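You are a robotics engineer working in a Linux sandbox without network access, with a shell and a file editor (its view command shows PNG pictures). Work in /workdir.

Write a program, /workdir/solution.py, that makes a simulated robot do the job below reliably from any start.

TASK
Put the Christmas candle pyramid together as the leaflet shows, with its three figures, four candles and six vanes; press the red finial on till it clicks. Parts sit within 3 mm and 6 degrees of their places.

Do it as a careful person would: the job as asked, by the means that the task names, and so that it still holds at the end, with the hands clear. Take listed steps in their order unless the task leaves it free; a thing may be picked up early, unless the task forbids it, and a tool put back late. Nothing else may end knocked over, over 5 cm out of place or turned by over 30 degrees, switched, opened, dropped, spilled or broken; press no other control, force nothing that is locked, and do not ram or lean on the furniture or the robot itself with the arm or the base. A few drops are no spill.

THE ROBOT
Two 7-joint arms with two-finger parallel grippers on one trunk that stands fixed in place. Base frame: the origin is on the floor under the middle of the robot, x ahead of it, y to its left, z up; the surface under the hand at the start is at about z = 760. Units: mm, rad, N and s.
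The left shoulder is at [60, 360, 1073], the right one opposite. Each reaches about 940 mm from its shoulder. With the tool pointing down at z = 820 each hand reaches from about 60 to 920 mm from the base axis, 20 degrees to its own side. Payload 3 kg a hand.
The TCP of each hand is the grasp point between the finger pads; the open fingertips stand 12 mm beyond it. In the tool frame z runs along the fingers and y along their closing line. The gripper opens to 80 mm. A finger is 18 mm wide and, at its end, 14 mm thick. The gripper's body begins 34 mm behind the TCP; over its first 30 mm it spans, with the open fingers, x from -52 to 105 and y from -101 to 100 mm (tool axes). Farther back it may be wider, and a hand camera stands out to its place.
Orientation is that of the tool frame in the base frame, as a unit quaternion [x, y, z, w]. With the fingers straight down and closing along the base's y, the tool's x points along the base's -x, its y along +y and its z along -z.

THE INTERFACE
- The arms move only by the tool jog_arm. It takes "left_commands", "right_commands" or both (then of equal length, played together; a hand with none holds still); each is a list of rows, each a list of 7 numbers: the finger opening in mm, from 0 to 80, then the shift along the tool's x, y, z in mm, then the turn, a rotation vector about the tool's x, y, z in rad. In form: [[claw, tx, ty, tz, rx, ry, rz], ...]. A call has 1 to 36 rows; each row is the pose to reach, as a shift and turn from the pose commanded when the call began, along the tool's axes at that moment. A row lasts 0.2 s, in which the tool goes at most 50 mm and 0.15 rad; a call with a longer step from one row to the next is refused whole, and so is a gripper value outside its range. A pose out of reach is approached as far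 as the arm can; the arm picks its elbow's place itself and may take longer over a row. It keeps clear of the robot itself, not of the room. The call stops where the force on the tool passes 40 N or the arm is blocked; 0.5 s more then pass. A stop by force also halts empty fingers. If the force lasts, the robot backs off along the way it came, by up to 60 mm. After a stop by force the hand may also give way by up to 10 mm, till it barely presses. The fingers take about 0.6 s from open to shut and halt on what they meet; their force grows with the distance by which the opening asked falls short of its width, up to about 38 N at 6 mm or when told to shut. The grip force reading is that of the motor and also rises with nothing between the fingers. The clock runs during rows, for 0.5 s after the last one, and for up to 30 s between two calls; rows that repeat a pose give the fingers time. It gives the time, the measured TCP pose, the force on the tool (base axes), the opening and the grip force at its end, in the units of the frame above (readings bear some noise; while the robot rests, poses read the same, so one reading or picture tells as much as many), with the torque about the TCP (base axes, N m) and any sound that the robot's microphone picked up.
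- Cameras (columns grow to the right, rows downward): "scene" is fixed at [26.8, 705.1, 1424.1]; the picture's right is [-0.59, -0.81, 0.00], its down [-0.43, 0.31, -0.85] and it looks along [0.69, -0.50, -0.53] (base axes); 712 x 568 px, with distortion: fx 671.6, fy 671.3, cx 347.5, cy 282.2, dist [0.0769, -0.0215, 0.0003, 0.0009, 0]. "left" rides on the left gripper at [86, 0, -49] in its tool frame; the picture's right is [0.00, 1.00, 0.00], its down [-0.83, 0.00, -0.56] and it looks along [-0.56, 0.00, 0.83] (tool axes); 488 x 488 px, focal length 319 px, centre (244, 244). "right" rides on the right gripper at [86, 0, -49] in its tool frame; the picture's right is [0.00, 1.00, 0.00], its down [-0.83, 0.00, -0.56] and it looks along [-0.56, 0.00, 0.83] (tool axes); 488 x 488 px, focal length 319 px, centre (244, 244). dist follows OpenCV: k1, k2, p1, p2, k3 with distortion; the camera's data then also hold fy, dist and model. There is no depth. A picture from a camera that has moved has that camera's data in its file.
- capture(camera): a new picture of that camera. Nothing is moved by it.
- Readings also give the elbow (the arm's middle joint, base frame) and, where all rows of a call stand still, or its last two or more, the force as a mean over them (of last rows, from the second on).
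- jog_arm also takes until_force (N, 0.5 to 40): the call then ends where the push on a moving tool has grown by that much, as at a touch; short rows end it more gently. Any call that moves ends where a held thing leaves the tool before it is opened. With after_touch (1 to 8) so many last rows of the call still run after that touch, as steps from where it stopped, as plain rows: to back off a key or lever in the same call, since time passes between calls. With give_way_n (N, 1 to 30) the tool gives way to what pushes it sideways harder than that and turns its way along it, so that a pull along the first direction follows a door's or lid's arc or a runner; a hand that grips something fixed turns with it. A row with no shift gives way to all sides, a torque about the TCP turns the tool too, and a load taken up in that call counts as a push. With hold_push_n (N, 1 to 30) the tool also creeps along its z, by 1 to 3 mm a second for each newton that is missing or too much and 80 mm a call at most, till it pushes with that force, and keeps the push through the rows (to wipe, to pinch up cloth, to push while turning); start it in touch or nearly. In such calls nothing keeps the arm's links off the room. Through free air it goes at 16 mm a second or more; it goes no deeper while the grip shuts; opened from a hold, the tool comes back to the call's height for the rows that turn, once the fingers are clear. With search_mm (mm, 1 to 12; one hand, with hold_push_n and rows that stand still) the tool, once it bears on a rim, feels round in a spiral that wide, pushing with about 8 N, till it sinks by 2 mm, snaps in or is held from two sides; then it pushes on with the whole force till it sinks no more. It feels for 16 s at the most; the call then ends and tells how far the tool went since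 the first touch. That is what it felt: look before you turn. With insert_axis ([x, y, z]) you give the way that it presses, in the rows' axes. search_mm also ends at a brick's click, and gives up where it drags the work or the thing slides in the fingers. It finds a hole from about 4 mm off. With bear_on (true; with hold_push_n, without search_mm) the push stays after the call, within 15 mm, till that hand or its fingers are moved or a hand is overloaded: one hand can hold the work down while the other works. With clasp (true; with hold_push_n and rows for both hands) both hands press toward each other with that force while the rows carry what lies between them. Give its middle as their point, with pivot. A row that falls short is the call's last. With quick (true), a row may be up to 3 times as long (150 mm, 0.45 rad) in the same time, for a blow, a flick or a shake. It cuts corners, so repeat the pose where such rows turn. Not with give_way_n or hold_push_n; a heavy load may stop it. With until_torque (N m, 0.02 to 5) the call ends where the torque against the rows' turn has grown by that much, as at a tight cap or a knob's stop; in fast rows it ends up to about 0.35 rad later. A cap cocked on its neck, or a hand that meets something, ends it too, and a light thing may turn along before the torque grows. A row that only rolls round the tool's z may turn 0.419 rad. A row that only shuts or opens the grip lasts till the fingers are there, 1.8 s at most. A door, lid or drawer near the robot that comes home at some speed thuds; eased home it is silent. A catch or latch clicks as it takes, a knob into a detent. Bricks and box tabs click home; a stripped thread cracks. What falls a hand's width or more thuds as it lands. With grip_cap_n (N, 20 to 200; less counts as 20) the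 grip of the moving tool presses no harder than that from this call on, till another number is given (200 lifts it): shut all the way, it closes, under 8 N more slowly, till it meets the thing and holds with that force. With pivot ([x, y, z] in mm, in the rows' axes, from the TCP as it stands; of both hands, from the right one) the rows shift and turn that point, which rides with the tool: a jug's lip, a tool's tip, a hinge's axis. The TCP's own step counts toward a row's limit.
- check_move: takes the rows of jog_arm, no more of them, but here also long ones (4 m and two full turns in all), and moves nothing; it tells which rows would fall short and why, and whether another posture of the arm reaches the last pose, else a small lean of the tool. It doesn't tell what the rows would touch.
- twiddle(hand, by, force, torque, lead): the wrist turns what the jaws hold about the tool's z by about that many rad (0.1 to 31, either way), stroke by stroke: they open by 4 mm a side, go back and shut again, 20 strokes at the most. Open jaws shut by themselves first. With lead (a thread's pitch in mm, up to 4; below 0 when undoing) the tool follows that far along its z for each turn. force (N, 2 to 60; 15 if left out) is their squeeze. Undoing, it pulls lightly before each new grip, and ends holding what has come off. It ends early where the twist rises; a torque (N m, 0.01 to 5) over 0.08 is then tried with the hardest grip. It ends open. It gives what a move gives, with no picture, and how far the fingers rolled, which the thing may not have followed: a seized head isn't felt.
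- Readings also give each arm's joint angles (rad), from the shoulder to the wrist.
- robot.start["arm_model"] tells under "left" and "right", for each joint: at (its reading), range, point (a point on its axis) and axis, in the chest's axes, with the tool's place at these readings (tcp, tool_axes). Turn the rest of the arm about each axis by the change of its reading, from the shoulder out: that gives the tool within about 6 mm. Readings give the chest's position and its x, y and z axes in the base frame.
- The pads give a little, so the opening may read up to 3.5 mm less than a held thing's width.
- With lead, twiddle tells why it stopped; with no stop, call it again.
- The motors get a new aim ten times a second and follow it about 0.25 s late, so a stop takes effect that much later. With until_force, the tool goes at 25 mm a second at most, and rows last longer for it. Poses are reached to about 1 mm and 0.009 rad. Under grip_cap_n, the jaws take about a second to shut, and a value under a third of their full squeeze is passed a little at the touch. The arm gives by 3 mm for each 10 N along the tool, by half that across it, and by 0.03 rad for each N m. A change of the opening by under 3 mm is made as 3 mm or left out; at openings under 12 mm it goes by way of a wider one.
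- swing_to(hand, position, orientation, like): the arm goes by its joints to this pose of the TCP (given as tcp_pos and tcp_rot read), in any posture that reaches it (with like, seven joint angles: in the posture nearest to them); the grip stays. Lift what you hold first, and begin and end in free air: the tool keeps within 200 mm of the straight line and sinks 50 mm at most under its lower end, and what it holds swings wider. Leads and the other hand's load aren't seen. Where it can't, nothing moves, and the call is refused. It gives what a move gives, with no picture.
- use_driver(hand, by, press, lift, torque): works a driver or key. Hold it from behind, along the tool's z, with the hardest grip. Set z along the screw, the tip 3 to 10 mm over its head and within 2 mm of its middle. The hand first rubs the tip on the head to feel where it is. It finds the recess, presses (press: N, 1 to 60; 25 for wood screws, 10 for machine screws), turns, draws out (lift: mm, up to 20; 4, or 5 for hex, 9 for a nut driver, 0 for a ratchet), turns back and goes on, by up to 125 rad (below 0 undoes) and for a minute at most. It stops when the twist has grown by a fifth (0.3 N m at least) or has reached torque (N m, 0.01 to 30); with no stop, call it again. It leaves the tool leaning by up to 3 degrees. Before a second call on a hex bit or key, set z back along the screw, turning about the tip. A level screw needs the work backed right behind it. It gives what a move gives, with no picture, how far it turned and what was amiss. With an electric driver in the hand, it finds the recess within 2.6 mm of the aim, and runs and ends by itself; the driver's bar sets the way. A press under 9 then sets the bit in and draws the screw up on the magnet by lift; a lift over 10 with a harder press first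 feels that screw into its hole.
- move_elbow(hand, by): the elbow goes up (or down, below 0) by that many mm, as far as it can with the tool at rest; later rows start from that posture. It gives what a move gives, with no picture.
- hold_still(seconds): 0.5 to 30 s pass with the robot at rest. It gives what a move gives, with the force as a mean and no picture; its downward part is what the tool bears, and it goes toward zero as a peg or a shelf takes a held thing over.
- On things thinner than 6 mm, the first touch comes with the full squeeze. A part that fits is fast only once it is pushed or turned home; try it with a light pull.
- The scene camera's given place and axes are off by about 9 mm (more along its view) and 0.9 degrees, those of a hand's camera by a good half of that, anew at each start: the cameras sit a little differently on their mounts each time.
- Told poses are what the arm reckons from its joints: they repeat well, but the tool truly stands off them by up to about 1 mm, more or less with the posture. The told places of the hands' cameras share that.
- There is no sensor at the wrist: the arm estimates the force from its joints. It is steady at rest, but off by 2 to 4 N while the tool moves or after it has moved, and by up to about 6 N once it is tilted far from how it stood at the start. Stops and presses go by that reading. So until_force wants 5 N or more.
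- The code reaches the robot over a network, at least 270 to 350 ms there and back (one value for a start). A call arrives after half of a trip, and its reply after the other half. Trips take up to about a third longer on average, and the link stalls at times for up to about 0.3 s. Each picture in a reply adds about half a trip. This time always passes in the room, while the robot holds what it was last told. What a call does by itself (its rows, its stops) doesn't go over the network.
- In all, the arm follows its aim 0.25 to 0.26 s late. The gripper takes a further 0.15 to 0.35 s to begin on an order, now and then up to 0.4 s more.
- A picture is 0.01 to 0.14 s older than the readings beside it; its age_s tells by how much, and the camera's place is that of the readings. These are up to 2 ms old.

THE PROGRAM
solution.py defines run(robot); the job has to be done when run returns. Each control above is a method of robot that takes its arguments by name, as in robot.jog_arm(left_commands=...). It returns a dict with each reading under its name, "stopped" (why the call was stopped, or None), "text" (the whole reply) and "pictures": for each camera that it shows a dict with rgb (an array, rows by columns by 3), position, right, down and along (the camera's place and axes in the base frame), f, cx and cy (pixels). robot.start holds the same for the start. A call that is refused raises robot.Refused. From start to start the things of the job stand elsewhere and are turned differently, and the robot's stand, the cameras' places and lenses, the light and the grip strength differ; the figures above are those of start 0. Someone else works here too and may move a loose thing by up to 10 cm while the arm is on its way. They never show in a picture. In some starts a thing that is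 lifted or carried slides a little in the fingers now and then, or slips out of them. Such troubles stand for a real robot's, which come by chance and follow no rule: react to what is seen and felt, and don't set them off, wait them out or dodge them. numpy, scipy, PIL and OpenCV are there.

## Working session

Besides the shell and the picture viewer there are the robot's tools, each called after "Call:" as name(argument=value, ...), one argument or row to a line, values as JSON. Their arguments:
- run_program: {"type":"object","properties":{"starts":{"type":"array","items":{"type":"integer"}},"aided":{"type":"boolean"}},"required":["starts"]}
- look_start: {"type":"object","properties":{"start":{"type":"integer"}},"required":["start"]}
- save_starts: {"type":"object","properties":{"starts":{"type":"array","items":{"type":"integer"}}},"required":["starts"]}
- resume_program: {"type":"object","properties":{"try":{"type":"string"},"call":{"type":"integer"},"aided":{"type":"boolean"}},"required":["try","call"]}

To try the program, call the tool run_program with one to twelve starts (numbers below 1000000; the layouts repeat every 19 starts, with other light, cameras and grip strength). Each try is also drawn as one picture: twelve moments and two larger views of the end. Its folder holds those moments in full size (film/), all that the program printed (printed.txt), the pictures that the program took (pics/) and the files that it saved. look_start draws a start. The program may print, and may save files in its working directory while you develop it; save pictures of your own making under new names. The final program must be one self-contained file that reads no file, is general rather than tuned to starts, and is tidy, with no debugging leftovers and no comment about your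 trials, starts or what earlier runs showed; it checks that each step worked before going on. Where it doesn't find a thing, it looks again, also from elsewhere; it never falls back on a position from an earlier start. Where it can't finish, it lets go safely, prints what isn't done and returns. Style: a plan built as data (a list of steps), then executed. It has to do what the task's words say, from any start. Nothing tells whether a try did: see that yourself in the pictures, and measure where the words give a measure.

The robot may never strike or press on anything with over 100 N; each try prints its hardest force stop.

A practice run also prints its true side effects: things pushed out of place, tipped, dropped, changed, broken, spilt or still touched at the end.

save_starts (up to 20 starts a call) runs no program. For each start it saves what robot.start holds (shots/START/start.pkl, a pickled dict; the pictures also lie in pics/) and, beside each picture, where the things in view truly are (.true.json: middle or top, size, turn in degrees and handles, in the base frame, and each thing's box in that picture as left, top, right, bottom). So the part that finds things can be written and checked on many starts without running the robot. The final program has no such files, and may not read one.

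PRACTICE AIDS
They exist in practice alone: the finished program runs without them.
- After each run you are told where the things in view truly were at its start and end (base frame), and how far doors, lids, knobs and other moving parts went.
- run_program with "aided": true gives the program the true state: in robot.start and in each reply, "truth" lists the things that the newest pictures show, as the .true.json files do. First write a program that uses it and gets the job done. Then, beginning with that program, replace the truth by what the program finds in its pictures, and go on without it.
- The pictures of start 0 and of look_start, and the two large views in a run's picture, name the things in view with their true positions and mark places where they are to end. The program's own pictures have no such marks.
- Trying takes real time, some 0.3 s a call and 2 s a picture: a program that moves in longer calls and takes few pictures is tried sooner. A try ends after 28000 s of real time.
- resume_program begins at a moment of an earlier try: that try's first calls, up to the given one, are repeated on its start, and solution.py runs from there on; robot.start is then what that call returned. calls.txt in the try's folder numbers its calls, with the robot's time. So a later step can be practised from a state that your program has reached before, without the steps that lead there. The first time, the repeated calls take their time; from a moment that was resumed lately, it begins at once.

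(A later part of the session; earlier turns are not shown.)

```bash
cd /workdir; cat src/h_plan.py
```

```text
# ---------------------------------------------------------------- choosing arms and grips

HAND_OVER = 4.0
HOVER = 3.5
MEETING_SPOTS = list(itertools.product((590, 640), (-180, -60, 60, 180, 300), (880, 990)))


def openings(grip):
    return [min(80.0, max(13.0, grip.span + spare)) for spare in (16, 10, 6)]


def crowding(gap):
    return 2.5 / (gap + 0.8) if gap > 0 else np.inf


class Hold:
    """An arm's grip on a thing at some pose, and how the hand gets there and away.

    The open hand passes the gate. With the thing it passes the pose straight above, and the outlet."""

    def __init__(self, arm, thing, grip, pose, tool, joints):
        self.arm, self.thing, self.grip, self.pose, self.tool, self.joints = arm, thing, grip, pose, tool, joints
        self.opening = self.gate = self.above = self.outlet = None

    def find_opening(self, space):
        """Finds how wide the fingers may open here; gives the cost."""
        if space.hand_gap(self.tool, openings(self.grip)[-1], True, 1) < 0 or space.arm_gap(self.arm.side, self.joints) < 3:
            return np.inf
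        space = Space(space.bodies + [(self.thing.shape, self.pose)])
        cost, self.opening = min((crowding(space.hand_gap(self.tool, opening, reach=10)) + 0.35 * k, opening)
                                 for k, opening in enumerate(openings(self.grip)))
        return cost

    def find_gate(self, space):
        """Finds the way for the open hand, if there is one."""
        space = Space(space.bodies + [(self.thing.shape, self.pose)])
        self.gate = way_out(space, self.arm.side, self.tool, self.joints, self.opening, least=40)
        return self.gate

    def find_outlet(self, space, rise=None):
        """Finds the way for the hand with the thing in it, which first rises so far or else till it is free."""
        load = apply(inv(self.grip.settled), self.thing.shape.skin(4))
        if space.gap(apply(self.tool, load), reach=0) < space.gap(apply(self.pose, self.thing.shape.skin(4)), reach=0) - 6:
            return None
        for height in np.arange(3, 60, 3) if rise is None else np.linspace(0, rise, 6)[1:]:
            self.above = shift(0, 0, height) @ self.tool
            if space.hand_gap(self.above, self.grip.width, reach=3) < 0:
                return None
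            if rise is None and space.gap(apply(self.above, load), reach=5) > 2:
                break
        self.outlet = way_out(space, self.arm.side, self.above, self.joints, self.grip.width, load)
        return self.outlet

    def bodies(self):
        """The room that the arm needs for all this."""
        stations = [(self.tool, self.joints), self.gate] + [self.outlet] * bool(self.outlet)
        return [body for tool, joints in stations for body in arm_bodies(self.arm.side, joints, tool, self.opening)]


class Holds:
    """An arm's grips on a thing at any of some poses. A cost is only a lower bound until that hold is checked."""

    def __init__(self, bodies, arm, thing, poses, grips, rise=None, penalties=0.0, spins=None):
        self.space, self.arm, self.thing, self.grips, self.rise, self.checked = Space(bodies), arm, thing, grips, rise, {}
        finer = (0, 2.5, 5, 7.5) if thing.kind.round and len(grips) == 1 else (0,)
        spins = spins or [spin @ turn('z', angle) for spin in thing.kind.spins for angle in finer]
        self.poses = np.array([pose @ spin for pose in poses for spin in spins])
        self.tools = self.poses @ np.array([grip.pose for grip in grips])[:, None]
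        tools = self.tools.reshape(-1, 4, 4)
        likely = (within_reach(arm.side, tools) & self.space.screen(tools, 0, 2)).reshape(len(grips), -1)
        self.joints, self.costs = np.zeros((*likely.shape, 7)), np.full(likely.shape, np.inf)
        self.joints[likely], self.costs[likely] = postures(arm.side, self.tools[likely], samples=48)
        self.costs = (0.5 * self.costs + np.array([[grip.cost / 2] for grip in grips])
                      + np.repeat(np.broadcast_to(penalties, len(poses)), len(spins)))

    def best(self, g):
        """The best hold with a grip, or None if checking has changed the costs."""
        k = self.costs[g].argmin()
        hold = self.checked.get((g, k))
        if hold is None:
            hold = self.checked[g, k] = Hold(self.arm, self.thing, self.grips[g], self.poses[k], self.tools[g, k],
                                             self.joints[g, k])
            self.costs[g, k] += hold.find_opening(self.space)
            return None
        if not hold.outlet and not (hold.find_gate(self.space) and hold.find_outlet(self.space, self.rise)):
            self.costs[g, k] = np.inf
            return None
        return hold


class InHand:
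    """A hold that an arm already has."""

    def __init__(self, arm, thing, grip):
        self.arm, self.thing, self.grips, self.costs = arm, thing, [grip], np.zeros((1, 1))

    def best(self, _):
        return self


@functools.lru_cache(maxsize=None)
def offerings(side):
    """Tool poses over the table at which an arm can easily offer a thing, with their joint angles and costs."""
    tools = np.array([shift(*spot) @ turn('z', azimuth) @ turn('y', slope) @ turn('z', roll) for spot in MEETING_SPOTS
                      for azimuth in range(0, 360, 20) for slope in range(70, 171, 20) for roll in range(0, 360, 30)])
    tools = tools[(tools[:, 2, :3] @ KNUCKLES.T).min(1) + tools[:, 2, 3] > TABLE + 70]
    joints, costs = postures(side, tools, samples=24)
    costs = 0.5 * costs + (tools[:, 2, 3] - 880) / 300 + (640 - tools[:, 0, 3]) / 200
    best = np.argsort(costs)[:6000:3]
    return tools[best], joints[best], costs[best]


class Meetings:
    """The ways to pass a thing from one of some grips to any grip of the other hand; costs are as with Holds."""

    def __init__(self, bodies, source, taker):
        self.bodies, self.source, self.taker, self.thing = bodies, source, taker, source.thing
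        self.costs = np.full((len(source.grips), len(self.thing.kind.grips)), HAND_OVER)
        self.screened, self.checked = {}, {}

    def best(self, a, b):
        """The giver's hold and the taker's, or None if checking has changed the costs."""
        if (a, b) in self.checked:
            return self.checked[a, b]
        kind, given = self.thing.kind, self.source.grips[a]
        spins = np.array(kind.spins[::3 if kind.round else 1])
        if a not in self.screened:
            tools = inv(given.pose) @ spins @ np.array([grip.pose for grip in kind.grips])[:, None]
            probes = np.array([np.vstack([KNUCKLES] + [(x, y, z) for x in (-8, 8) for z in (10, -5, -25) for y in
                                                       np.multiply((-1, 1), grip.width / 2 + 8)]) for grip in kind.grips])
            points = np.einsum('gsij,gpj->gspi', tools[..., :3, :3], probes) + tools[..., None, :3, 3]
            gaps = hand_shape(round(given.width + 4)).gap(points.reshape(-1, 3), 12).reshape(points.shape[:3]).min(2)
            self.screened[a] = np.where(gaps > 2, np.minimum(gaps, 12) - tools[..., 2, 2], -np.inf)
            self.costs[a, gaps.max(1) <= 2] = np.inf
            return None
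        cost, self.checked[a, b] = min(
            (self.meet(given, kind.grips[b], spins[k]) for k in np.argsort(-self.screened[a][b])[:2]
             if self.screened[a][b, k] > 0), key=lambda found: found[0])
        self.costs[a, b] += cost
        return None

    def meet(self, given, taken, spin):
        """The cost of passing between two grips, and the two holds."""
        giver, relative = self.source.arm, inv(given.pose) @ spin @ taken.pose
        if Space([(hand_shape(round(given.width)), np.eye(4))]).hand_gap(relative, openings(taken)[-1], reach=5) < 0.5:
            return np.inf, None
        tools, joints, costs = offerings(giver.side)
        others, efforts = postures(self.taker.side, tools @ relative, samples=24)
        space, load, tries = Space(self.bodies), apply(inv(given.pose), self.thing.shape.skin(6)), 0
        for k in np.argsort(costs + 0.5 * efforts)[:150]:
            if efforts[k] == np.inf or tries == 3:
                break
            if (space.lets_pass(giver.side, joints[k], given.width, load)
                    and space.lets_pass(self.taker.side, others[k], taken.width)):
                pose, tries = tools[k] @ inv(given.pose), tries + 1
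                give = Hold(giver, self.thing, given, pose, tools[k], joints[k])
                take = Hold(self.taker, self.thing, taken, pose @ spin, tools[k] @ relative, others[k])
                spaces = [Space(self.bodies + arm_bodies(hold.arm.side, hold.joints, hold.tool, hold.grip.width))
                          for hold in (take, give)]
                cost = give.find_opening(spaces[0]) + take.find_opening(spaces[1])
                if cost < np.inf and give.find_gate(spaces[0]) and take.find_gate(spaces[1]):
                    return cost / 2 + max(0.0, costs[k] + 0.5 * efforts[k] - 2) / 2, (give, take)
        return np.inf, None


def buried(bench, thing):
    """Does another loose part lie over the thing?"""
    others = [(other.shape, other.pose) for other in bench.things if other is not thing and other.kind.grips]
    points = apply(thing.pose, thing.shape.skin(4))
    gaps = [Space(others).gap(points + height * UP, reach=3) for height in (0, 4, 8, 14, 22, 32)]
    return min(gaps) < min(gaps[0], 0) - 0.5


def search(ways, limit=30.0):
    """The cheapest of some ways, each as sources, meetings (or None) and targets; it checks as little as it can.

    Gives its cost and the holds for picking the thing up, for handing it over (or None) and for putting it in."""

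    def cheapest(source, meetings, target):
        first, last = source.costs.min(1), target.costs.min(1)
        if meetings is None:
            return (first + last).min(), (first + last).argmin(), (first + last).argmin()
        totals = first[:, None] + meetings.costs + last
        return totals.min(), *np.unravel_index(totals.argmin(), totals.shape)

    queue = [(0.0, k) for k in range(len(ways))] + [(limit, -1)]
    while queue[0][0] < limit:
        k = heapq.heappop(queue)[1]
        (source, meetings, target), (cost, a, b) = ways[k], cheapest(*ways[k])
        if cost <= queue[0][0]:
            pick = source.best(a)
            put = pick and (isinstance(target, Relay) or target.best(b))
            passing = put and meetings and meetings.best(a, b)
            if put and (not meetings or passing and target.best(b)):
                return cost, pick, passing, target.best(b)
        heapq.heappush(queue, (cost, k))
    return None


def present_hold(thing):
    return InHand(thing.parent, thing, Grip(inv(thing.pose) @ thing.parent.pose, thing.parent.width + 1))


def choose(bench, things, seats, rise, penalties=0.0):
    """The best way to bring one of the things to one of the seats, straight down from so high."""
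    bodies, held = bench.bodies(things if len(things) == 1 else ()), things[0].parent in bench.arms
    sources = [present_hold(things[0])] if held else [
        Holds(bench.bodies([thing]), arm, thing, [thing.pose], thing.kind.grips, None, 6 * buried(bench, thing))
        for thing in things for arm in bench.arms]
    places = {arm: Holds(bodies, arm, things[0], seats, sources[0].grips if arm is things[0].parent else things[0].kind.grips,
                         rise, penalties) for arm in bench.arms}
    return search([(source, None, places[source.arm]) for source in sources]
                  + [(source, Meetings(bodies, source, bench.other(source.arm)), places[bench.other(source.arm)])
                     for source in sources])


class Relay:
    """The grips of an arm from which the other one can take a thing back and put it in; costs are as with Holds."""

    def __init__(self, bodies, arm, places):
        self.bodies, self.arm, self.places, self.checked = bodies, arm, places, {}
        self.costs = np.array([[grip.cost / 2] for grip in places.grips])

    def best(self, g):
        if g not in self.checked:
            source = InHand(self.arm, self.places.thing, self.places.grips[g])
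            self.checked[g] = search([(source, Meetings(self.bodies, source, self.places.arm), self.places)], 14.0)
            self.costs[g] += 0 if self.checked[g] else np.inf
        return self.checked[g]


def choose_relay(bench, thing, seats, rise):
    """A way to give a held thing to the other hand so that this one can take it back with a better grip."""
    source, bodies, other = present_hold(thing), bench.bodies(), bench.other(thing.parent)
    places = Holds(bodies, source.arm, thing, seats, thing.kind.grips, rise)
    return search([(source, Meetings(bodies, source, other), Relay(bodies, other, places))])


RANDOM = np.random.default_rng(0)
PAD_ZONE = np.array([(-8.85, 8.85), (-5.1, 12.0)])


def slants(thing, count):
    """Random tool poses from above, each with some point of the thing between its pads."""
    tools = np.tile(np.eye(4), (count, 1, 1))
    angles = RANDOM.uniform((0, 115, -35), (360, 245, 35), (count, 3))
    tools[:, :3, :3] = Rotation.from_euler('ZYX', angles, degrees=True).as_matrix()
    tools[:, :3, 3] = (RANDOM.choice(apply(thing.pose, thing.shape.skin(1.5)), count)
                       - np.einsum('nij,nj->ni', tools[:, :3, :3], RANDOM.uniform((-5, 0, 0), (5, 0, 10), (count, 3))))
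    return tools


def rough_grips(thing, tools):
    """The grips that these tool poses give: where the pads meet opposite spots, or a thin plate that they square up."""
    poses, skin = inv(thing.pose) @ tools, thing.shape.skin(1.5)
    points = ((skin - poses[:, None, :3, 3]) @ poses[:, :3, :3]).astype(np.float32)
    across, y = points[..., ::2], points[..., 1]
    depth = np.minimum(across - PAD_ZONE[:, 0], PAD_ZONE[:, 1] - across).min(2)
    high, low = np.where(depth > 0, y, -99).max(1), np.where(depth > 0, y, 99).min(1)
    span, y = high - low, y - (high + low)[:, None] / 2

    def mean(values, chosen):
        return np.einsum('np,npk->nk', chosen / np.maximum(chosen.sum(1, keepdims=True), 1), values)

    touching = [(depth > 0) & (side * y > span[:, None] / 2 - 0.7) for side in (1, -1)]
    slope = np.linalg.norm(mean(across, touching[0]) - mean(across, touching[1]), axis=1) / np.maximum(span, 1)
    firm = np.min([np.where(spots, depth, 0).max(1) for spots in touching], axis=0)
    centre = mean(points, depth > 0)
    spread = (points - centre[:, None]) * (depth > 0)[..., None]
    sizes, axes = np.linalg.eigh(spread.transpose(0, 2, 1) @ spread / np.maximum((depth > 0).sum(1), 1)[:, None, None])
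    normals = axes[:, :, 0] * np.sign(axes[:, 1:2, 0])
    skew = np.degrees(np.arccos(np.minimum(normals[:, 1], 1)))
    fouled = ((np.abs(across[..., 0]) < 11) & (across[..., 1] < -5.1) & (np.abs(y) > span[:, None] / 2 + 4)).any(1)
    thin, grips = (sizes[:, 0] < 1.1) & (sizes[:, 1] > 5) & (skew < 42), []
    for k in np.flatnonzero(~fouled & (span < 68) & (thin | (slope < 0.4) & (firm > 2.5) & (span > 5))):
        pose, lever = poses[k] @ shift(0, (high[k] + low[k]) / 2), np.linalg.norm(poses[k, :3, 3] - thing.shape.middle)
        if thin[k]:
            square = from_vector(np.r_[centre[k], unit(np.cross((0, 1, 0), normals[k])) * np.radians(skew[k])])
            grips.append(Grip(pose, 1.9, 3 * (skew[k] / 40) ** 2 + 20 / sizes[k, 1], span[k],
                              poses[k] @ square @ shift(-centre[k, 0], 0, -centre[k, 2])))
        else:
            grips.append(Grip(pose, span[k], 2 + 12 * slope[k] + 10 / firm[k] + lever / 40))
    return grips


def choose_any(bench, things):
    """The best hold for just picking one of the things up; the harder that is, the more grips are tried."""
    for count in (0, 4000, 40000, 400000):
        sources = []
        for thing, arm in itertools.product(things, bench.arms):
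            bodies, grips = bench.bodies([thing]), thing.kind.grips
            if count:
                tools = slants(thing, count)
                tools = tools[within_reach(arm.side, tools)]
                tools = tools[Space(bodies).screen(tools, 14, 1)][:12000]
                grips = [grip for k in range(0, len(tools), 200) for grip in rough_grips(thing, tools[k:k + 200])]
            if grips:
                sources.append(Holds(bodies, arm, thing, [thing.pose], grips, None, 6 * buried(bench, thing),
                                     [np.eye(4)] if count else None))
        while sources:
            source = min(sources, key=lambda source: source.costs.min())
            if source.costs.min() > (6 if count < 40000 else 10 if count == 40000 else 30):
                break
            hold = source.best(source.costs.min(1).argmin())
            if hold:
                return hold
    return None


def choose_crank(bench, host, degrees):
    """The best hold on a thing in the host for turning that by so much, and the holds along the way."""
    riders = [thing for thing in bench.things if thing.parent is host]
    fixed = bench.bodies(riders + [host])
    sources = [Holds(bench.bodies([rider]), arm, rider, [rider.pose], rider.kind.grips) for rider in riders for arm in bench.arms]
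    moves = [host.pose @ turn('z', angle) @ inv(host.pose) for angle in np.linspace(0, degrees, int(abs(degrees) / 6) + 2)]
    while True:
        source = min(sources, key=lambda source: source.costs.min())
        if source.costs.min() > 12:
            raise Trouble(f'there is no way to turn the {host.kind.name}')
        g, k = np.unravel_index(source.costs.argmin(), source.costs.shape)
        arc = [source.best(g)]
        if not arc[0]:
            continue
        source.costs[g, k], (hold,) = np.inf, arc
        for move in moves[1:]:
            (joints,), (cost,) = postures(hold.arm.side, move @ hold.tool, arc[-1].joints)
            if (cost > 6 or np.abs(joints - arc[-1].joints).max() > 0.35
                    or Space(fixed).hand_gap(move @ hold.tool, hold.opening, reach=3) < 1):
                break
            arc.append(Hold(hold.arm, hold.thing, hold.grip, move @ hold.pose, move @ hold.tool, joints))
        else:
            space = Space(fixed + [(thing.shape, moves[-1] @ thing.pose) for thing in riders + [host] if thing is not hold.thing])
            if arc[-1].find_opening(space) < np.inf and arc[-1].find_gate(space):
                return hold, arc


def free_spots(bench, thing):
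    """Poses in which a thing could stand on the table or a mat, well clear of all else, the handiest first."""
    mats, middle = bench.all_of(MAT), bench.all_of(BASE)[0].middle
    others = Space([(other.shape, other.pose) for other in bench.things if other is not thing and other.kind is not MAT])
    found = []
    for x, y, yaw in itertools.product((590, 630, 670), range(-420, 421, 60), [0] if thing.kind.round else range(0, 360, 45)):
        pose = shift(x, middle[1] + y, TABLE) @ turn('z', yaw)
        points = apply(pose, thing.shape.skin(12))
        over = np.min([mat.shape.gap(apply(inv(mat.pose), points * (1, 1, 0) + (0, 0, TABLE + 5))) for mat in mats], axis=0)
        if (over.max() < -4 or over.min() > 8) and points[:, 0].min() > NEAR + 25:
            pose = shift(0, 0, 10 * (over.max() < 0)) @ pose
            room = others.gap(apply(pose, thing.shape.skin(12)), reach=70)
            if room > 25:
                found.append((abs(middle[1] + y) / 300 - room / 40, len(found), pose))
    return [pose for _, _, pose in sorted(found)]


@contextlib.contextmanager
def supposing(thing, parent, pose):
    """Lets a thing be somewhere else while a plan is tried out."""
    before = dict(vars(thing))
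    thing.put(parent, pose)
    try:
        yield
    finally:
        vars(thing).update(before)


def choose_detour(bench, thing, seats, rise):
    """A way to stand a held thing down so that it can then be taken to one of the seats."""
    spots = [] if thing.kind.tippy else free_spots(bench, thing)
    for _ in range(10):
        way = spots and choose(bench, [thing], spots[:60], HOVER, np.arange(len(spots[:60])) / 30)
        if not way:
            spots = spots[60:]
            continue
        with supposing(thing, None, way[3].pose):
            if choose(bench, [thing], seats, rise):
                return way
        spots = [spot for spot in spots if apart(thing.kind, shift(*way[3].pose[:3, 3] - spot[:3, 3]) @ spot, way[3].pose) > 5
                 or distance(spot, way[3].pose) > 130]
    return None
```

```bash
cd /workdir; cat src/i_work.py src/j_job.py
```

```text
# ---------------------------------------------------------------- picking up, handing over and putting in

IN_HAND = (1.5, 0.3, 1.5, 1.5, 3, 1.5)
SEATED = (0.5, 0.5, 0.5, 0.5, 0.5, 3)
SEEN = 0.47


def agreement(pictures, thing):
    """The share of a thing's edges that the pictures bear out; inner edges that don't show count for little."""
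    found, sought = 0.0, 10.0
    for picture, shape, chain in sightings_of(pictures, [thing]):
        _, pixels, normals = visible_edges(picture, shape, chain)
        if len(pixels):
            offset, clear = edge_offsets(picture, pixels, normals, 1.5)
            matched = clear * np.exp(-(offset / 1.1) ** 2)
            inner = picture.sample([pixels + 4 * normals, pixels - 4 * normals], outline_mask(picture, [(shape, chain)])).all(0)
            found, sought = found + matched.sum(), sought + np.where(inner, 0.3 + 0.7 * matched, 1).sum()
    return found / sought


def sightings_of(pictures, things):
    return [(picture, shape, chain) for picture in pictures for shape, chain in picture.covers
            if any(chain[-1] is thing.rest for thing in things)]


def refit(pictures, things, arms=(), loosely=1.0, reach=3):
    """Corrects the poses of the things, and of the arms, by the pictures; tells how well the first one agrees."""
    free = [thing.play.trust(np.multiply(thing.slack, loosely if thing is things[0] else 1)) for thing in things]
    free += [arm.chain[0].trust((0.6, 0.1)) for arm in arms]
    fit(sightings_of(pictures, things), [each for each in (10, 8, 6, 4, 3, 2, 1.5, 1.5) if each <= reach])
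    for guess in free:
        guess.trust(None)
    return agreement(pictures, things[0])


def track(pictures, things, arms=(), nudges=()):
    """Refits the first of the things, which may have moved a little, e.g. by one of the nudges; else it is lost."""
    guesses, same = [thing.play for thing in things] + [arm.chain[0] for arm in arms], np.eye(4)
    before, start, results = [guess.pose for guess in guesses], things[0].pose, []
    for loosely, reach, nudge in [(1, 3, same), (1, 6, same), (3, 10, same)] + [(2, 10, nudge) for nudge in nudges]:
        for guess, pose in zip(guesses, [before[0] @ nudge] + before[1:]):
            guess.pose = pose
        share = refit(pictures, things, arms, loosely, reach)
        share -= min(0.05, apart(things[0].kind, start, things[0].pose) / 200)
        results.append((share, [guess.pose for guess in guesses]))
        if len(results) > 1 and max(result[0] for result in results) > 0.7:
            break
    share, poses = max(results, key=lambda result: result[0])
    for guess, pose in zip(guesses, poses if share > SEEN else before):
        guess.pose = pose
    if share <= SEEN:
        raise Lost(things[0])


SLIDES = [shift(x, 0, z) @ turn('y', angle) for x, z, angle in (
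    (6, 0, 0), (-6, 0, 0), (0, 0, 12), (0, 0, -12), (0, 6, 0), (0, -6, 0), (0, 12, 0), (0, 0, 25), (0, 0, -25))]


def make_room(bench, hold):
    """Parks the other arm if it is in the way of a hold."""
    other = bench.other(hold.arm)
    if not Space(hold.bodies()).lets_pass(other.side, other.joints, other.width, bench.load(other)):
        bench.park(other)


def close_in(bench, hold, offset, helpers=()):
    """Brings the open hand from the gate round the thing, steering by pictures, and shuts it."""
    arm, thing = hold.arm, hold.thing
    if arm.opening > hold.opening + 8:
        bench.clear_off(arm)
        arm.go(opening=hold.opening)
    bench.travel(arm, *hold.gate)
    pictures, away = [bench.look(helper) for helper in helpers], unit(hold.gate[0][:3, 3] - hold.tool[:3, 3])
    for back in (22, 0):
        pictures.append(bench.look(arm))
        track(pictures, [thing], [arm] if helpers else [])
        tool = thing.pose @ offset
        if distance(tool, hold.tool) > 7 or angle_between(tool, hold.tool) > 10:
            arm.line((hold.gate[0], 10))
            raise Trouble(f'the {thing.kind.name} lies otherwise than planned for')
        arm.line((shift(*back * away) @ tool, 9 if back else 5), opening=hold.opening, **{} if back else {'until_force': 12})
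    arm.go(opening=0.0)
    if not -4.5 < arm.width - hold.grip.width < 3.0:
        width = arm.width
        let_go(hold)
        raise Trouble(f'the fingers shut to {width:.0f} mm on the {thing.kind.name}')
    arm.held = thing
    thing.put(arm, arm.pose @ inv(hold.grip.settled), arm.pose, IN_HAND)


def check_hold(bench, arm):
    track([bench.look(arm)], [arm.held], nudges=SLIDES)


def pick(bench, hold):
    arm = hold.arm
    make_room(bench, hold)
    close_in(bench, hold, inv(hold.thing.pose) @ hold.tool)
    arm.line((shift(*hold.above[:3, 3] - hold.tool[:3, 3]) @ arm.pose, 4), (hold.outlet[0], 12))
    check_hold(bench, arm)


def let_go(hold):
    """Opens the hand and draws it back to the gate."""
    arm, away = hold.arm, hold.gate[0][:3, 3] - hold.tool[:3, 3]
    arm.held = None
    arm.line((shift(*12 * unit(away)) @ arm.pose, 5), (shift(*away) @ arm.pose, 12), opening=hold.opening)


def hand_over(bench, give, take):
    offset = inv(give.pose) @ take.tool
    make_room(bench, give)
    bench.travel(give.arm, give.tool, give.joints)
    close_in(bench, take, offset, [give.arm])
    let_go(give)
    check_hold(bench, take.arm)


def misfit(thing, seat):
    """How far a thing is from a seat, in mm and degrees, and the spin of it that fits best."""
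    spin = min(thing.kind.spins, key=lambda spin: angle_between(thing.pose, seat @ spin))
    off = inv(seat @ spin) @ thing.pose
    angle = tilt_of(off) if thing.kind.round else angle_between(off, np.eye(4))
    return np.linalg.norm(off[:3, 3]), angle, spin


def place(bench, hold, step, host):
    """Lines the held thing up over its seat while the other camera watches, lowers it in and lets go."""
    arm, thing, watcher = hold.arm, hold.thing, bench.other(hold.arm)
    goal, lags = inv(host.pose) @ hold.pose, []
    seat = min(step.seats, key=lambda seat: np.linalg.norm(apply(seat, thing.shape.middle) - apply(goal, thing.shape.middle)))
    mouth = apply(host.pose @ seat, (0, 0, step.mouth))
    beside = [other for other in bench.things if other is not host and other.parent and other.parent not in bench.arms
              and (other.kind in step.guides or other.shape.gap(apply(inv(other.pose), [mouth]))[0] < 15)]

    def pose_at(height, guide=None):
        pose = host.pose @ shift(0, 0, height) @ goal
        if guide:
            axis = bench.all_of(guide)[0].pose
            pose[:3, 3] = apply(axis, (0, 0, (pose[2, 3] - axis[2, 3]) / axis[2, 2]))
        return pose

    def tool_at(height, guide=None):
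        return pose_at(height, guide) @ inv(thing.pose) @ arm.pose

    def measure():
        track([bench.look(arm), bench.look(watcher)], [thing, host] + beside, bench.arms, SLIDES)

    def line_up(height, guide, lead):
        for _ in range(5):
            arm.line(*lead, (shift(1, 1, 4) @ tool_at(height, guide), 5), (tool_at(height + 1.5, guide), 2),
                     (tool_at(height, guide), 2), until_force=10)
            measure()
            lags.append(to_vector(inv(arm.told) @ arm.aim))
            arm.lag, lead = arm.told @ from_vector(np.mean(lags, axis=0)) @ inv(arm.told), []
            entry = apply(inv(goal) @ seat, (0, 0, step.mouth - step.depth - HOVER))
            off = apply(thing.pose, entry) - apply(pose_at(height, guide), entry)
            if np.linalg.norm(off[:2]) < step.within and abs(off[2]) < 1 and misfit(thing, host.pose @ seat)[1] < 0.8:
                return

    make_room(bench, hold)
    bench.travel(arm, *hold.outlet)
    skin = apply(shift(0, 0, step.depth + HOVER) @ hold.pose, thing.shape.skin(12))
    points = np.vstack([square_round(mouth, 8), square_round(mouth, 4), skin[np.linspace(0, len(skin) - 1, 8).astype(int)]])
    bench.watch(watcher, points, 150, [hold.tool @ CAMERA], hold.bodies(), [thing, host], 30)
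    measure()
    for guide, height in step.guides.items():
        line_up(height + HOVER, guide, [(tool_at(step.rise, guide), 9)])
        arm.go((tool_at(height - 6, guide), 1.5), until_force=7)
    lead = []
    for _ in range(step.tries):
        line_up(step.depth + HOVER, None, lead)
        arm.go((tool_at(max(step.depth - 3, 0)), 1.5), (tool_at(min(step.depth, 3) / 2), 4), (tool_at(-1.0), 1.2),
               until_force=7)
        measure()
        gap, angle, spin = misfit(thing, host.pose @ seat)
        if gap <= step.short:
            break
        lead = [(shift(0, 0, step.depth + HOVER - gap) @ arm.pose, 3)]
    else:
        arm.line(*lead, (tool_at(step.rise + 3), 4), (hold.outlet[0], 12))
        raise Trouble(f'the {thing.kind.name} stopped {gap:.1f} mm short')
    thing.put(host, thing.pose @ inv(spin), host.pose @ seat, SEATED)
    let_go(hold)
    measure()
    gap, angle, _ = misfit(thing, host.pose @ seat)
    if gap > step.short or angle > 4.5:
        thing.put(None, thing.pose)
        raise Trouble(f'the {thing.kind.name} sits {gap:.1f} mm and {angle:.0f} degrees off')


def put_down(bench, hold):
    """Lays the held thing on the table."""
    arm, thing = hold.arm, hold.thing
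    make_room(bench, hold)
    bench.travel(arm, *hold.outlet)
    check_hold(bench, arm)
    tool = hold.pose @ inv(thing.pose) @ arm.pose
    arm.line((shift(0, 0, HOVER + 2) @ tool, 8))
    arm.go((shift(0, 0, -1) @ tool, 1.2), until_force=6)
    thing.put(None, thing.pose)
    let_go(hold)
    track([bench.look(arm)], [thing])


def turn_by(bench, host, degrees):
    """Turns the turntable or the hub about the spindle, by a thing that sits in it."""
    hold, arc = choose_crank(bench, host, degrees)
    arm, rider = hold.arm, hold.thing
    seated = (host, rider.play, rider.rest, rider.slack)
    make_room(bench, hold)
    make_room(bench, arc[-1])
    close_in(bench, hold, inv(rider.pose) @ hold.tool)
    rider.parent, rider.play, rider.rest, rider.slack = seated
    arm.held, start, tool = None, host.pose, arm.pose
    arm.go(*[(start @ turn('z', angle) @ inv(start) @ tool, 6) for angle in np.linspace(0, degrees, len(arc))[1:]],
           until_force=12)
    host.put(host.parent, start @ turn('z', yaw_of(arm.pose @ inv(tool))), start, host.slack)
    let_go(arc[-1])
    track([bench.look(arm)], [host] + [thing for thing in bench.things if thing.parent is host], [arm])


# ---------------------------------------------------------------- the job

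class Put:
    """A part of some kind goes straight down into a free one of the seats of its host, so deep.

    It has to be lined up within so many mm; mouth is the height over the seat at which it is watched.
    It may stop so many mm short. Before that it may have to pass over guides, each at some height, from as high as rise."""

    def __init__(self, kind, host, seats, depth, within, mouth=None, short=2.3, guides=None, rise=None):
        self.kind, self.host, self.seats, self.depth, self.within, self.short = kind, host, seats, depth, within, short
        self.mouth, self.guides, self.rise = mouth or depth + 3, guides or {}, rise or depth + HOVER
        self.name, self.tries = f'put a {kind.name} on the {host.name}', 4

    def free_seats(self, bench):
        """The seats that are still empty, in the base frame."""
        host = bench.all_of(self.host)[0]
        taken = [thing.middle for thing in bench.things if thing.parent is host and thing.kind.grips]
        seats = [host.pose @ seat for seat in self.seats]
        return [seat for seat in seats if all(np.linalg.norm(apply(seat, self.kind.shape.middle) - middle) > 19
                                              for middle in taken)]

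    def turn_host(self, bench, things):
        """Turns the hub if that brings a free seat to where it can be reached; tells whether it did."""
        host = bench.all_of(self.host)[0]
        for degrees in (60, -60, 120, -120, 180) if any(thing.parent is host for thing in bench.all_of(VANE)) else ():
            with supposing(host, host.parent, host.pose @ turn('z', degrees)):
                way = choose(bench, things, self.free_seats(bench), self.rise)
            if way:
                turn_by(bench, host, np.clip(degrees, -60, 60))
                return True
        return False

    def advance(self, bench):
        """Does the next thing toward this step; tells whether that was the last."""
        host, seats = bench.all_of(self.host)[0], self.free_seats(bench)
        held = [arm.held for arm in bench.arms if arm.held]
        things = held or [thing for thing in bench.all_of(self.kind) if not thing.parent]
        way = choose(bench, things, seats, self.rise)
        if held and way and not way[2]:
            place(bench, way[3], self, host)
            return True
        if held:
            way = way or choose_detour(bench, held[0], seats, self.rise) or choose_relay(bench, held[0], seats, self.rise)
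            if not way:
                raise Trouble(f'there is no way to {self.name}')
            hand_over(bench, *way[2]) if way[2] else put_down(bench, way[3])
        elif way or not self.turn_host(bench, things):
            hold = way[1] if way else choose_any(bench, things)
            if not hold:
                raise Trouble(f'no {self.kind.name} can be picked up')
            pick(bench, hold)
        return False


class Turn:
    """The turntable or the hub is turned to stand as the leaflet shows it."""

    def __init__(self, kind):
        self.kind, self.name = kind, f'turn the {kind.name} as drawn'

    def advance(self, bench):
        host, base = bench.all_of(self.kind)[0], bench.all_of(BASE)[0]
        degrees = min((yaw_of(inv(host.pose @ spin) @ base.pose) for spin in self.kind.spins), key=abs)
        if abs(degrees) > 3:
            turn_by(bench, host, np.clip(degrees, -60, 60))
        return abs(degrees) <= 3


FIGURE_SEATS = [recess @ shift(0, 0, -6) @ turn('z', 90) for recess in RECESSES]
PLAN = [
    Put(TURNTABLE, BASE, [shift(0, 0, 22) @ turn('z', 120)], depth=0, within=0.5),
    Put(SPINDLE, BASE, [shift(0, 0, 6)], depth=46, within=0.9),
    *[Put(SPRUCE, TURNTABLE, [seat], depth=6, within=0.3) for seat in FIGURE_SEATS[1:]],
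    Turn(TURNTABLE),
    Put(BEAR, TURNTABLE, FIGURE_SEATS[:1], depth=6, within=0.3),
    *[Put(PILLAR, BASE, [seat @ shift(0, 0, -11)], depth=11, within=0.6) for seat in PILLAR_HOLES],
    Put(BEAM, BASE, [shift(0, 0, 148)], depth=11, within=0.3, guides={SPINDLE: 30}, rise=70),
    *[Put(CANDLE, BASE, [CUPS[k] @ shift(0, 0, 0.8)], depth=13.2, within=0.6) for k in (0, 3, 2, 1)],
    Put(HUB, SPINDLE, [shift(0, 0, 172.4)], depth=35.6, within=0.45),
    *[Put(VANE, HUB, SLOTS, depth=14.7, within=0.25, mouth=3)] * 6,
    Put(FINIAL, SPINDLE, [shift(0, 0, 202)], depth=6, within=0.35),
    Turn(HUB),
    Turn(TURNTABLE),
]


def find_again(bench, thing):
    """Searches for a thing round the place where it was last seen."""
    middle = thing.middle
    if thing.parent in bench.arms:
        thing.parent.held = None
        thing.parent.go(opening=40.0)
    thing.put(None, thing.pose)
    pictures = look_closer(bench, np.r_[middle[:2], TABLE + 20], 100, 280, 3)
    bench.things.remove(thing)
    for picture in pictures:
        picture.covers = [cover for cover in picture.covers if cover[1][-1] is not thing.rest]
    seek(bench, pictures, thing.kind, 1, middle[:2] - 140, middle[:2] + 140)


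def carry_out(bench, step):
    troubles = 0
    while True:
        try:
            if step.advance(bench):
                return
        except Trouble as trouble:
            print(f'{step.name}: {trouble}')
            troubles += 1
            if troubles > 4:
                raise
            if isinstance(trouble, Lost):
                find_again(bench, trouble.thing)
```

```bash
cd /workdir; cat src/g_survey.py src/z_dev.py
```

```text
# ---------------------------------------------------------------- calibrating the cameras and surveying the table

NEAR, FAR = 535, 1030
LEFT_KIT = [(TURNTABLE, 1), (CANDLE, 4), (PILLAR, 2), (SPINDLE, 1), (SPRUCE, 2), (BEAR, 1)]
LEFT_SPOTS = [(620, 100, 0), (650, 260, 0), (650, 420, 0), (760, 460, 0), (850, 400, 90), (850, 380, 90), (850, 250, 40)]
RIGHT_SPOTS = [(620, -100, 0), (650, -260, 0), (650, -420, 0), (760, -470, 0), (880, -400, 0), (880, -230, 0),
               (760, -300, 0), (760, -200, 0)]
WHOLE_HALF = [(x, y, TABLE) for x, y in ((630, -60), (630, -280), (630, -500), (850, -500), (850, -300), (850, -120))]
RIGHT_KIT = [(HUB, 1), (BEAM, 1), (VANE, 6), (FINIAL, 1)]


def own_pads(pictures):
    return [(picture, PAD, chain) for picture in pictures for shape, chain in picture.hands
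            if shape is FINGER and chain[0] is picture.chain[0]]


def calibrate_on_pads(arm, pictures):
    """Finds the camera's place on the hand, and its colour cast, from the open fingers in its pictures."""
    offsets = np.mgrid[-15:15.1:0.8, -15:15.1:0.8, -27:27.1:1.5].reshape(3, -1).T.astype(np.float32)
    arm.mount.pose, scores = CAMERA, 0
    for picture, shape, chain in own_pads(pictures):
        points, _, normals = visible_edges(picture, shape, chain, 60)
        slopes = np.dstack(np.gradient(np.log(cv2.GaussianBlur(picture.rgb.mean(2), (0, 0), 1.0) + 30))[::-1])
        seen = apply(inv(picture.pose) @ chained(chain), points).astype(np.float32)
        found = [picture.sample(picture.pixels(seen - part[:, None]), slopes) for part in np.array_split(offsets, 4)]
        scores = scores + np.minimum(np.abs((np.vstack(found) * normals).sum(-1)), 0.1).mean(1)
    arm.mount.pose = CAMERA @ shift(*offsets[scores.argmax()])
    shanks = [apply(pose, (x, 7, z)) for pose in finger_poses(arm.width) for x in (-5, -2, 2, 5) for z in (-10, -12)]
    colours = np.vstack([picture.sample(picture.project(apply(chained(picture.chain[:-1]), shanks))[None])[0]
                         for picture in pictures])
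    arm.cast[:2] = np.median(log_colours(colours), axis=0)[:2] - (-0.065, 0.075)


def calibrate_on_base(arm, base, pictures, slack):
    """Refines the camera's place and axes so that all its views of the base agree; gives the share that matches."""
    for count in range(1, len(pictures) + 1):
        arm.mount.trust((1.5, 0.7))
        arm.bias.trust((1.5, 0.01))
        base.play.trust(slack)
        for picture in pictures:
            picture.chain[0].trust((0.4, 0.03))
        shares, _ = fit([(picture, base.shape, base.chain) for picture in pictures[:count]] + own_pads(pictures[:2]),
                        (10, 8, 6, 4, 3, 2, 1.5))
    for guess in [arm.mount, arm.bias, base.play] + [picture.chain[0] for picture in pictures]:
        guess.trust(None)
    spots = apply(base.pose, ring_of(24, 35, 0, 18) + ring_of(24, 60, 0, 18))
    wood = np.median([log_colours(picture.sample(picture.project(spots)[None])) for picture in pictures], axis=(0, 1, 2))
    arm.cast += (wood - (0.415, -0.22, 4.38) - arm.cast) * (0.5, 0.5, 0.8)
    return shares[:len(pictures)].min()


def square_round(middle, half):
    return np.add(middle, at_height(rectangle(2 * half, 2 * half), 0))


def take_in(bench, pictures, things):
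    """Adds things to the bench, and to what the pictures show."""
    bench.things += things
    for picture in pictures:
        picture.covers = picture.covers + [(thing.shape, thing.chain) for thing in things]


def find_base(bench):
    """Finds the base and calibrates both cameras on it; gives the pictures that this took."""
    left, right = bench.arms
    pictures = []
    for arm in (right, left):
        first = bench.look(arm)
        bench.park(arm)
        calibrate_on_pads(arm, [first, bench.look(arm)])
    for y in (50, 300, -150):
        pictures += bench.look_round(left, square_round((780, y, TABLE), 100), 450, 1)
        for base in candidates(BASE, pictures, [], (NEAR, -600), (FAR, 600))[:1]:
            if base.score > 0.3:
                views = bench.look_round(left, square_round(base.middle, 80), 280, 4)
                if calibrate_on_base(left, base, views, (10, 10, 0.05, 0.01, 0.01, 5)) > 0.4:
                    bench.park(left)
                    more = bench.look_round(right, square_round(base.middle, 80), 280, 4)
                    if calibrate_on_base(right, base, more, (0.5, 0.5, 0.05, 0.01, 0.01, 0.1)) < 0.4:
                        raise Trouble('the right camera could not be calibrated')
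                    base.put(None, base.pose, slack=(0.2, 0.2, 0.02, 0.01, 0.01, 0.05))
                    take_in(bench, pictures + views + more, [base])
                    return pictures + views + more
    raise Trouble('the base was not found')


def look_closer(bench, point, half=40, span=200, count=2):
    """Pictures of a place, by the arm that is nearer to it if that one can get there."""
    arms = sorted(bench.arms, key=lambda arm: (bool(arm.held), np.linalg.norm(point - SHOULDER * mirror(arm.side)[:3])))
    for arm in arms:
        with contextlib.suppress(Trouble):
            return bench.look_round(arm, square_round(point, half), span, count)
    return []


def sweep(bench, pictures, arm, spots):
    """Looks at each of the spots, from where it has not been seen yet."""
    for spot in spots:
        with contextlib.suppress(Trouble):
            earlier = [picture.pose for picture in pictures if picture.shows(spot, 450)]
            bench.watch(arm, square_round(spot, 80), 300, earlier[-4:], elevation=55 - (spot[2] - TABLE) / 4)
            pictures.append(bench.look(arm))
    bench.park(arm)


def seek(bench, pictures, kind, count, low, high, heights=None):
    """Adds so many things of a kind between two corners to the bench.

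    It looks closer at what is doubtful, and all over the table again for what is missing."""
    found, inspected, sweeps = [], [np.zeros(3)], 0
    while len(found) < count:
        things = candidates(kind, pictures, bench.things, low, high, count - len(found), heights)
        bar = max([SURE] + [thing.score + 0.05 for thing in things[count - len(found):]])
        fresh = [thing for thing in things if np.linalg.norm(inspected - thing.middle, axis=1).min() > 30]
        sure = [thing for thing in things[:count - len(found)] if thing.score > (bar if thing in fresh else LIKELY)]
        doubtful = [thing for thing in fresh if thing.score > DOUBTFUL][:2]
        take_in(bench, pictures, sure)
        found += sure
        if sure:
            continue
        if doubtful and len(inspected) < 5 * (sweeps + 1):
            for thing in doubtful:
                pictures += look_closer(bench, thing.middle, thing.shape.radius, max(200, 2 * thing.shape.radius))
                inspected.append(thing.middle)
        elif sweeps < 2:
            low, high, sweeps = np.minimum(low, (NEAR, -650)), np.maximum(high, (FAR, 750)), sweeps + 1
            for arm in bench.arms:
                sweep(bench, pictures, arm, np.array(WHOLE_HALF) * mirror(arm.side)[:3])
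        else:
            raise Trouble(f'a {kind.name} was not found')
    return found


def seek_tray(bench, pictures, rack, offset, low, high):
    """Adds a mat to the bench, and the rack that stands on it so far from its middle."""
    (mat,) = seek(bench, pictures, MAT, 1, low, high)
    pose, share = max((settle(rack, mat.pose @ spin @ shift(offset, 0, 10), pictures) for spin in MAT.spins),
                      key=lambda found: found[1])
    if share > 0.2:
        take_in(bench, pictures, [Thing(rack, pose)])
    else:
        seek(bench, pictures, rack, 1, low, high)


def take_stock(bench, pictures):
    y = bench.all_of(BASE)[0].middle[1]
    seek(bench, pictures, LEAFLET, 1, (850, y - 300), (1200, y + 300))
    for tray, kit, corners in (((VANE_RACK, 22), RIGHT_KIT, ((NEAR, y - 600), (FAR, y + 150))),
                               ((PIN_RACK, 98), LEFT_KIT, ((NEAR, y - 100), (FAR, y + 600)))):
        seek_tray(bench, pictures, *tray, *corners)
        for kind, count in kit:
            seek(bench, pictures, kind, count, *corners)


def survey(bench):
    """Finds all the parts and what holds them."""
    pictures = find_base(bench)
    for arm, spots in zip(bench.arms[::-1], (RIGHT_SPOTS, LEFT_SPOTS)):
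        sweep(bench, pictures, arm, np.add(spots, (0, bench.all_of(BASE)[0].middle[1], TABLE)))
    take_stock(bench, pictures)
    bench.fixed.remove(UNSEEN)


# ================================================================ development only
import io, os, pickle, time
np.set_printoptions(precision=2, suppress=True, linewidth=170)
KINDS = {k.name: k for k in list(globals().values()) if isinstance(k, Kind)}
NAMED = {n: globals()[n] for n in ('TABLE_TOP', 'BEYOND', 'UNSEEN', 'PAD', 'FINGER', 'PALM', 'FITTINGS')}


class Proxy:
    def __init__(self, robot, calls=0):
        self.__dict__.update(robot_=robot, calls=calls, start=robot.start, Refused=robot.Refused, last=robot.start)

    def __getattr__(self, name):
        def call(**kw):
            self.calls += 1
            reply = getattr(self.robot_, name)(**kw)
            if 'time' in reply: self.last = reply
            return reply
        return call


class Saver(pickle.Pickler):
    def persistent_id(self, o):
        if isinstance(o, Kind): return ('kind', o.name)
        if isinstance(o, Proxy) or type(o).__name__ == 'Fake': return ('robot', 0)
        if isinstance(o, Shape):
            for n, s in NAMED.items():
                if s is o: return ('named', n)
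            for k in KINDS.values():
                if k.shape is o: return ('shape', k.name)


class Loader(pickle.Unpickler):
    def persistent_load(self, p):
        return {'kind': lambda: KINDS[p[1]], 'robot': lambda: self.robot, 'named': lambda: NAMED[p[1]],
                'shape': lambda: KINDS[p[1]].shape._prepare()}[p[0]]()

    def find_class(self, module, name):
        return globals()[name] if name in globals() and isinstance(globals()[name], type) and 'numpy' not in module else super().find_class(module, name)


def save(obj, name):
    import sys, types
    mod = sys.modules.setdefault(__name__, types.ModuleType(__name__))
    for n, v in list(globals().items()):
        if isinstance(v, type) and getattr(v, '__module__', None) == __name__: setattr(mod, n, v)
    with open(name, 'wb') as f: Saver(f).dump(obj)


def restore(name, robot=None):
    with open(name, 'rb') as f:
        loader = Loader(f); loader.robot = robot
        return loader.load()


def pp(T): return '%s yaw %.1f tilt %.1f' % (T[:3, 3], yaw_of(T), tilt_of(T))


def overlay(p, items, size=488, full=True, pad=14):
    pts = [visible_edges(p, s, c, 900)[1] for s, c in items]
    P = np.vstack(pts + [np.zeros((0, 2))])
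    if full or not len(pts[0]): lo = np.zeros(2); w = p.size.max()
    else: Q = pts[0]; w = max((Q.max(0) - Q.min(0)).max() + 2 * pad, 150); lo = (Q.max(0) + Q.min(0)) / 2 - w / 2
    s = size / w
    im = cv2.warpAffine(np.ascontiguousarray(p.rgb.astype('u1')[..., ::-1]), np.array([[s, 0, -lo[0] * s], [0, s, -lo[1] * s]]), (size, size), flags=cv2.INTER_CUBIC)
    im = (255 * (im / 255.) ** 0.8).astype('u1')
    for q in (P - lo) * s: cv2.circle(im, tuple(int(round(v * 8)) for v in q), 6 if s > 2 else 2, (0, 255, 0), -1, cv2.LINE_AA, 3)
    return im


def sheet(ims, cols, name):
    ims = ims + [ims[0] * 0] * (-len(ims) % cols)
    cv2.imwrite(name, np.vstack([np.hstack(ims[i:i + cols]) for i in range(0, len(ims), cols)]))



import json, traceback
G = globals()
LOG = dict(shots=[], quiet=False, taken=[])


def desc(h):
    if isinstance(h, InHand): return 'inhand'
    z = h.tool[:3, 2]; g = inv(h.pose) @ h.tool
    return '%s[w%.0f o%.0f at %s lean %.0f az %.0f]' % (h.arm.side[0], h.grip.width, h.opening, np.round(g[:3, 3]).astype(int), np.degrees(np.arccos(np.clip(-z[2],-1,1))), np.degrees(np.arctan2(-z[1], -z[0])) % 360)


def vec(T): return np.array2string(to_vector(T) * [1, 1, 1, 57.3, 57.3, 57.3], precision=2, suppress_small=True, separator=' ')


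def instrument(robot, log):
    def say(*a): print('%4d %5.0fs' % (robot.calls, robot.last['time']), *a, file=log, flush=True)
    G['say'] = say
    def wrap(owner, name, after):
        get, put = (G.get, G.__setitem__) if owner is None else (lambda n: getattr(owner, n), lambda n, v: setattr(owner, n, v))
        f = get(name)
        if f is None: return
        def g(*a, **k):
            try: r = f(*a, **k)
            except Trouble as e: after(e, *a, **k); raise
            after(r, *a, **k); return r
        put(name, g)
    def on_call(r, arm, control, **k):
        if isinstance(r, Trouble): return say('  REFUSED', r)
        if control == 'capture': return
        rows = k.get(arm.side + '_commands', [])
        extra = [l for l in r['text'].splitlines() if any(w in l.lower() for w in ('sound', 'heard', 'click', 'thud', 'sank', 'touch'))]
        say('   ', arm.side[0], control, len(rows) or '', {a: b for a, b in k.items() if 'commands' not in a and a not in ('hand', 'position', 'like', 'orientation')} or '', 'tcp', np.array(r[arm.side + '_tcp_pos']), 'F', np.array(r[arm.side + '_force']), 'w', r[arm.side + '_grip_width'], 'STOP ' + str(r['stopped']) if r['stopped'] else '', *extra)
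    wrap(Arm, 'call', on_call)
    def on_refit(r, *a, **k): LOG['shares'].append(r)
    LOG['shares'] = []
    wrap(None, 'refit', on_refit)
    def on_track(r, pictures, things, *a, **k):
        t = things[0]; arm = t.parent if isinstance(t.parent, Arm) else None
        say('  track', t.kind.name, 'LOST' if r else '', np.round(np.max(LOG['shares'], 0), 2), 'n%d' % len(LOG['shares']), 'in hand ' + vec(t.play.pose) if arm else pp(t.pose), *(['on host', vec(inv(things[1].pose) @ t.pose)] if len(things) > 1 else []))
        LOG['shares'] = []
        for p in pictures[-2:]:
            im = overlay(p, [(s, c) for th in things for s, c in p.covers if c[-1] is th.rest], 390, False, 40)
            cv2.putText(im, '%d %s' % (robot.calls, t.kind.name), (4, 16), 0, 0.55, (0, 255, 255), 2); LOG['shots'].append(im)
    wrap(None, 'track', on_track)
    def on_choose(r, bench, things, *a, **k):
        if not r: return say('choose NONE', [pp(t.pose) for t in things])
        cost, src, passing, put = r
        say('choose', src.thing.kind.name, 'cost %.1f' % cost, pp(src.thing.pose), desc(src), '=> ' + desc(passing[1]) if passing else '', '->', desc(put))
    wrap(None, 'choose', on_choose)
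    wrap(Bench, 'look', lambda r, *a: LOG['taken'].append(r))
    def on_seek(r, bench, pictures, kind, *a, **k):
        say('seek', kind.name, r if isinstance(r, Trouble) else [('%.2f' % t.score, np.round(t.middle).astype(int).tolist(), round(tilt_of(t.pose))) for t in r])
    wrap(None, 'seek', on_seek)


def run(robot):
    cfg = json.load(open('/workdir/dev.json'))
    robot = Proxy(robot); first = 0; t = time.time(); log = open('log.txt', 'w')
    instrument(robot, log)
    if cfg.get('from'):
        bench, robot.calls, first = restore('/workdir/runs/' + cfg['from'], robot)
        if 'time' not in robot.last: robot.last = {'time': 0}
    else:
        bench = Bench(robot)
    def checkpoint(k):
        save((bench, robot.calls, k), 'ck%02d.pkl' % k); say('CHECKPOINT', k, 'call', robot.calls, 'real %.0f' % (time.time() - t))
    def flush(name):
        if LOG['shots']: sheet(LOG['shots'][:40], 5 if len(LOG['shots']) < 21 else 6, name)
        LOG['shots'] = []
    k = -1
    try:
        if not cfg.get('from'):
            try: survey(bench)
            finally:
                taken = LOG['taken']
                sheet([overlay(p, [(t.shape, t.chain) for t in bench.things], 330) for p in taken[4:]], 6, 'survey.png')
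                if cfg.get('keep'):
                    for p in taken: p.rgb = p.rgb.astype('f2')
                    save((bench, taken), 'survey.pkl')
            checkpoint(0)
        if cfg.get('exec'): exec(open('/workdir/' + cfg['exec']).read(), dict(G, bench=bench, robot=robot))
        for k in range(first, min(len(PLAN), cfg.get('until', 99))):
            LOG['taken'] = []
            if k not in cfg.get('skip', []): carry_out(bench, PLAN[k])
            flush('step%02d.png' % k); checkpoint(k + 1)
        if cfg.get('until', 99) >= len(PLAN) and 'finish' in G: finish(bench)
        print('ALL STEPS DONE')
    except Exception as e:
        print('FAILED at step', k, repr(e) if isinstance(e, Trouble) else traceback.format_exc()[-1500:])
    finally:
        flush('last.png')
        if cfg.get('keep') and k >= 0: save((bench, LOG['taken'][-30:]), 'last.pkl')
        print('calls', robot.calls, 'sim', robot.last['time'], 'real %.0f' % (time.time() - t), 'cpu %.0f' % time.process_time())
```

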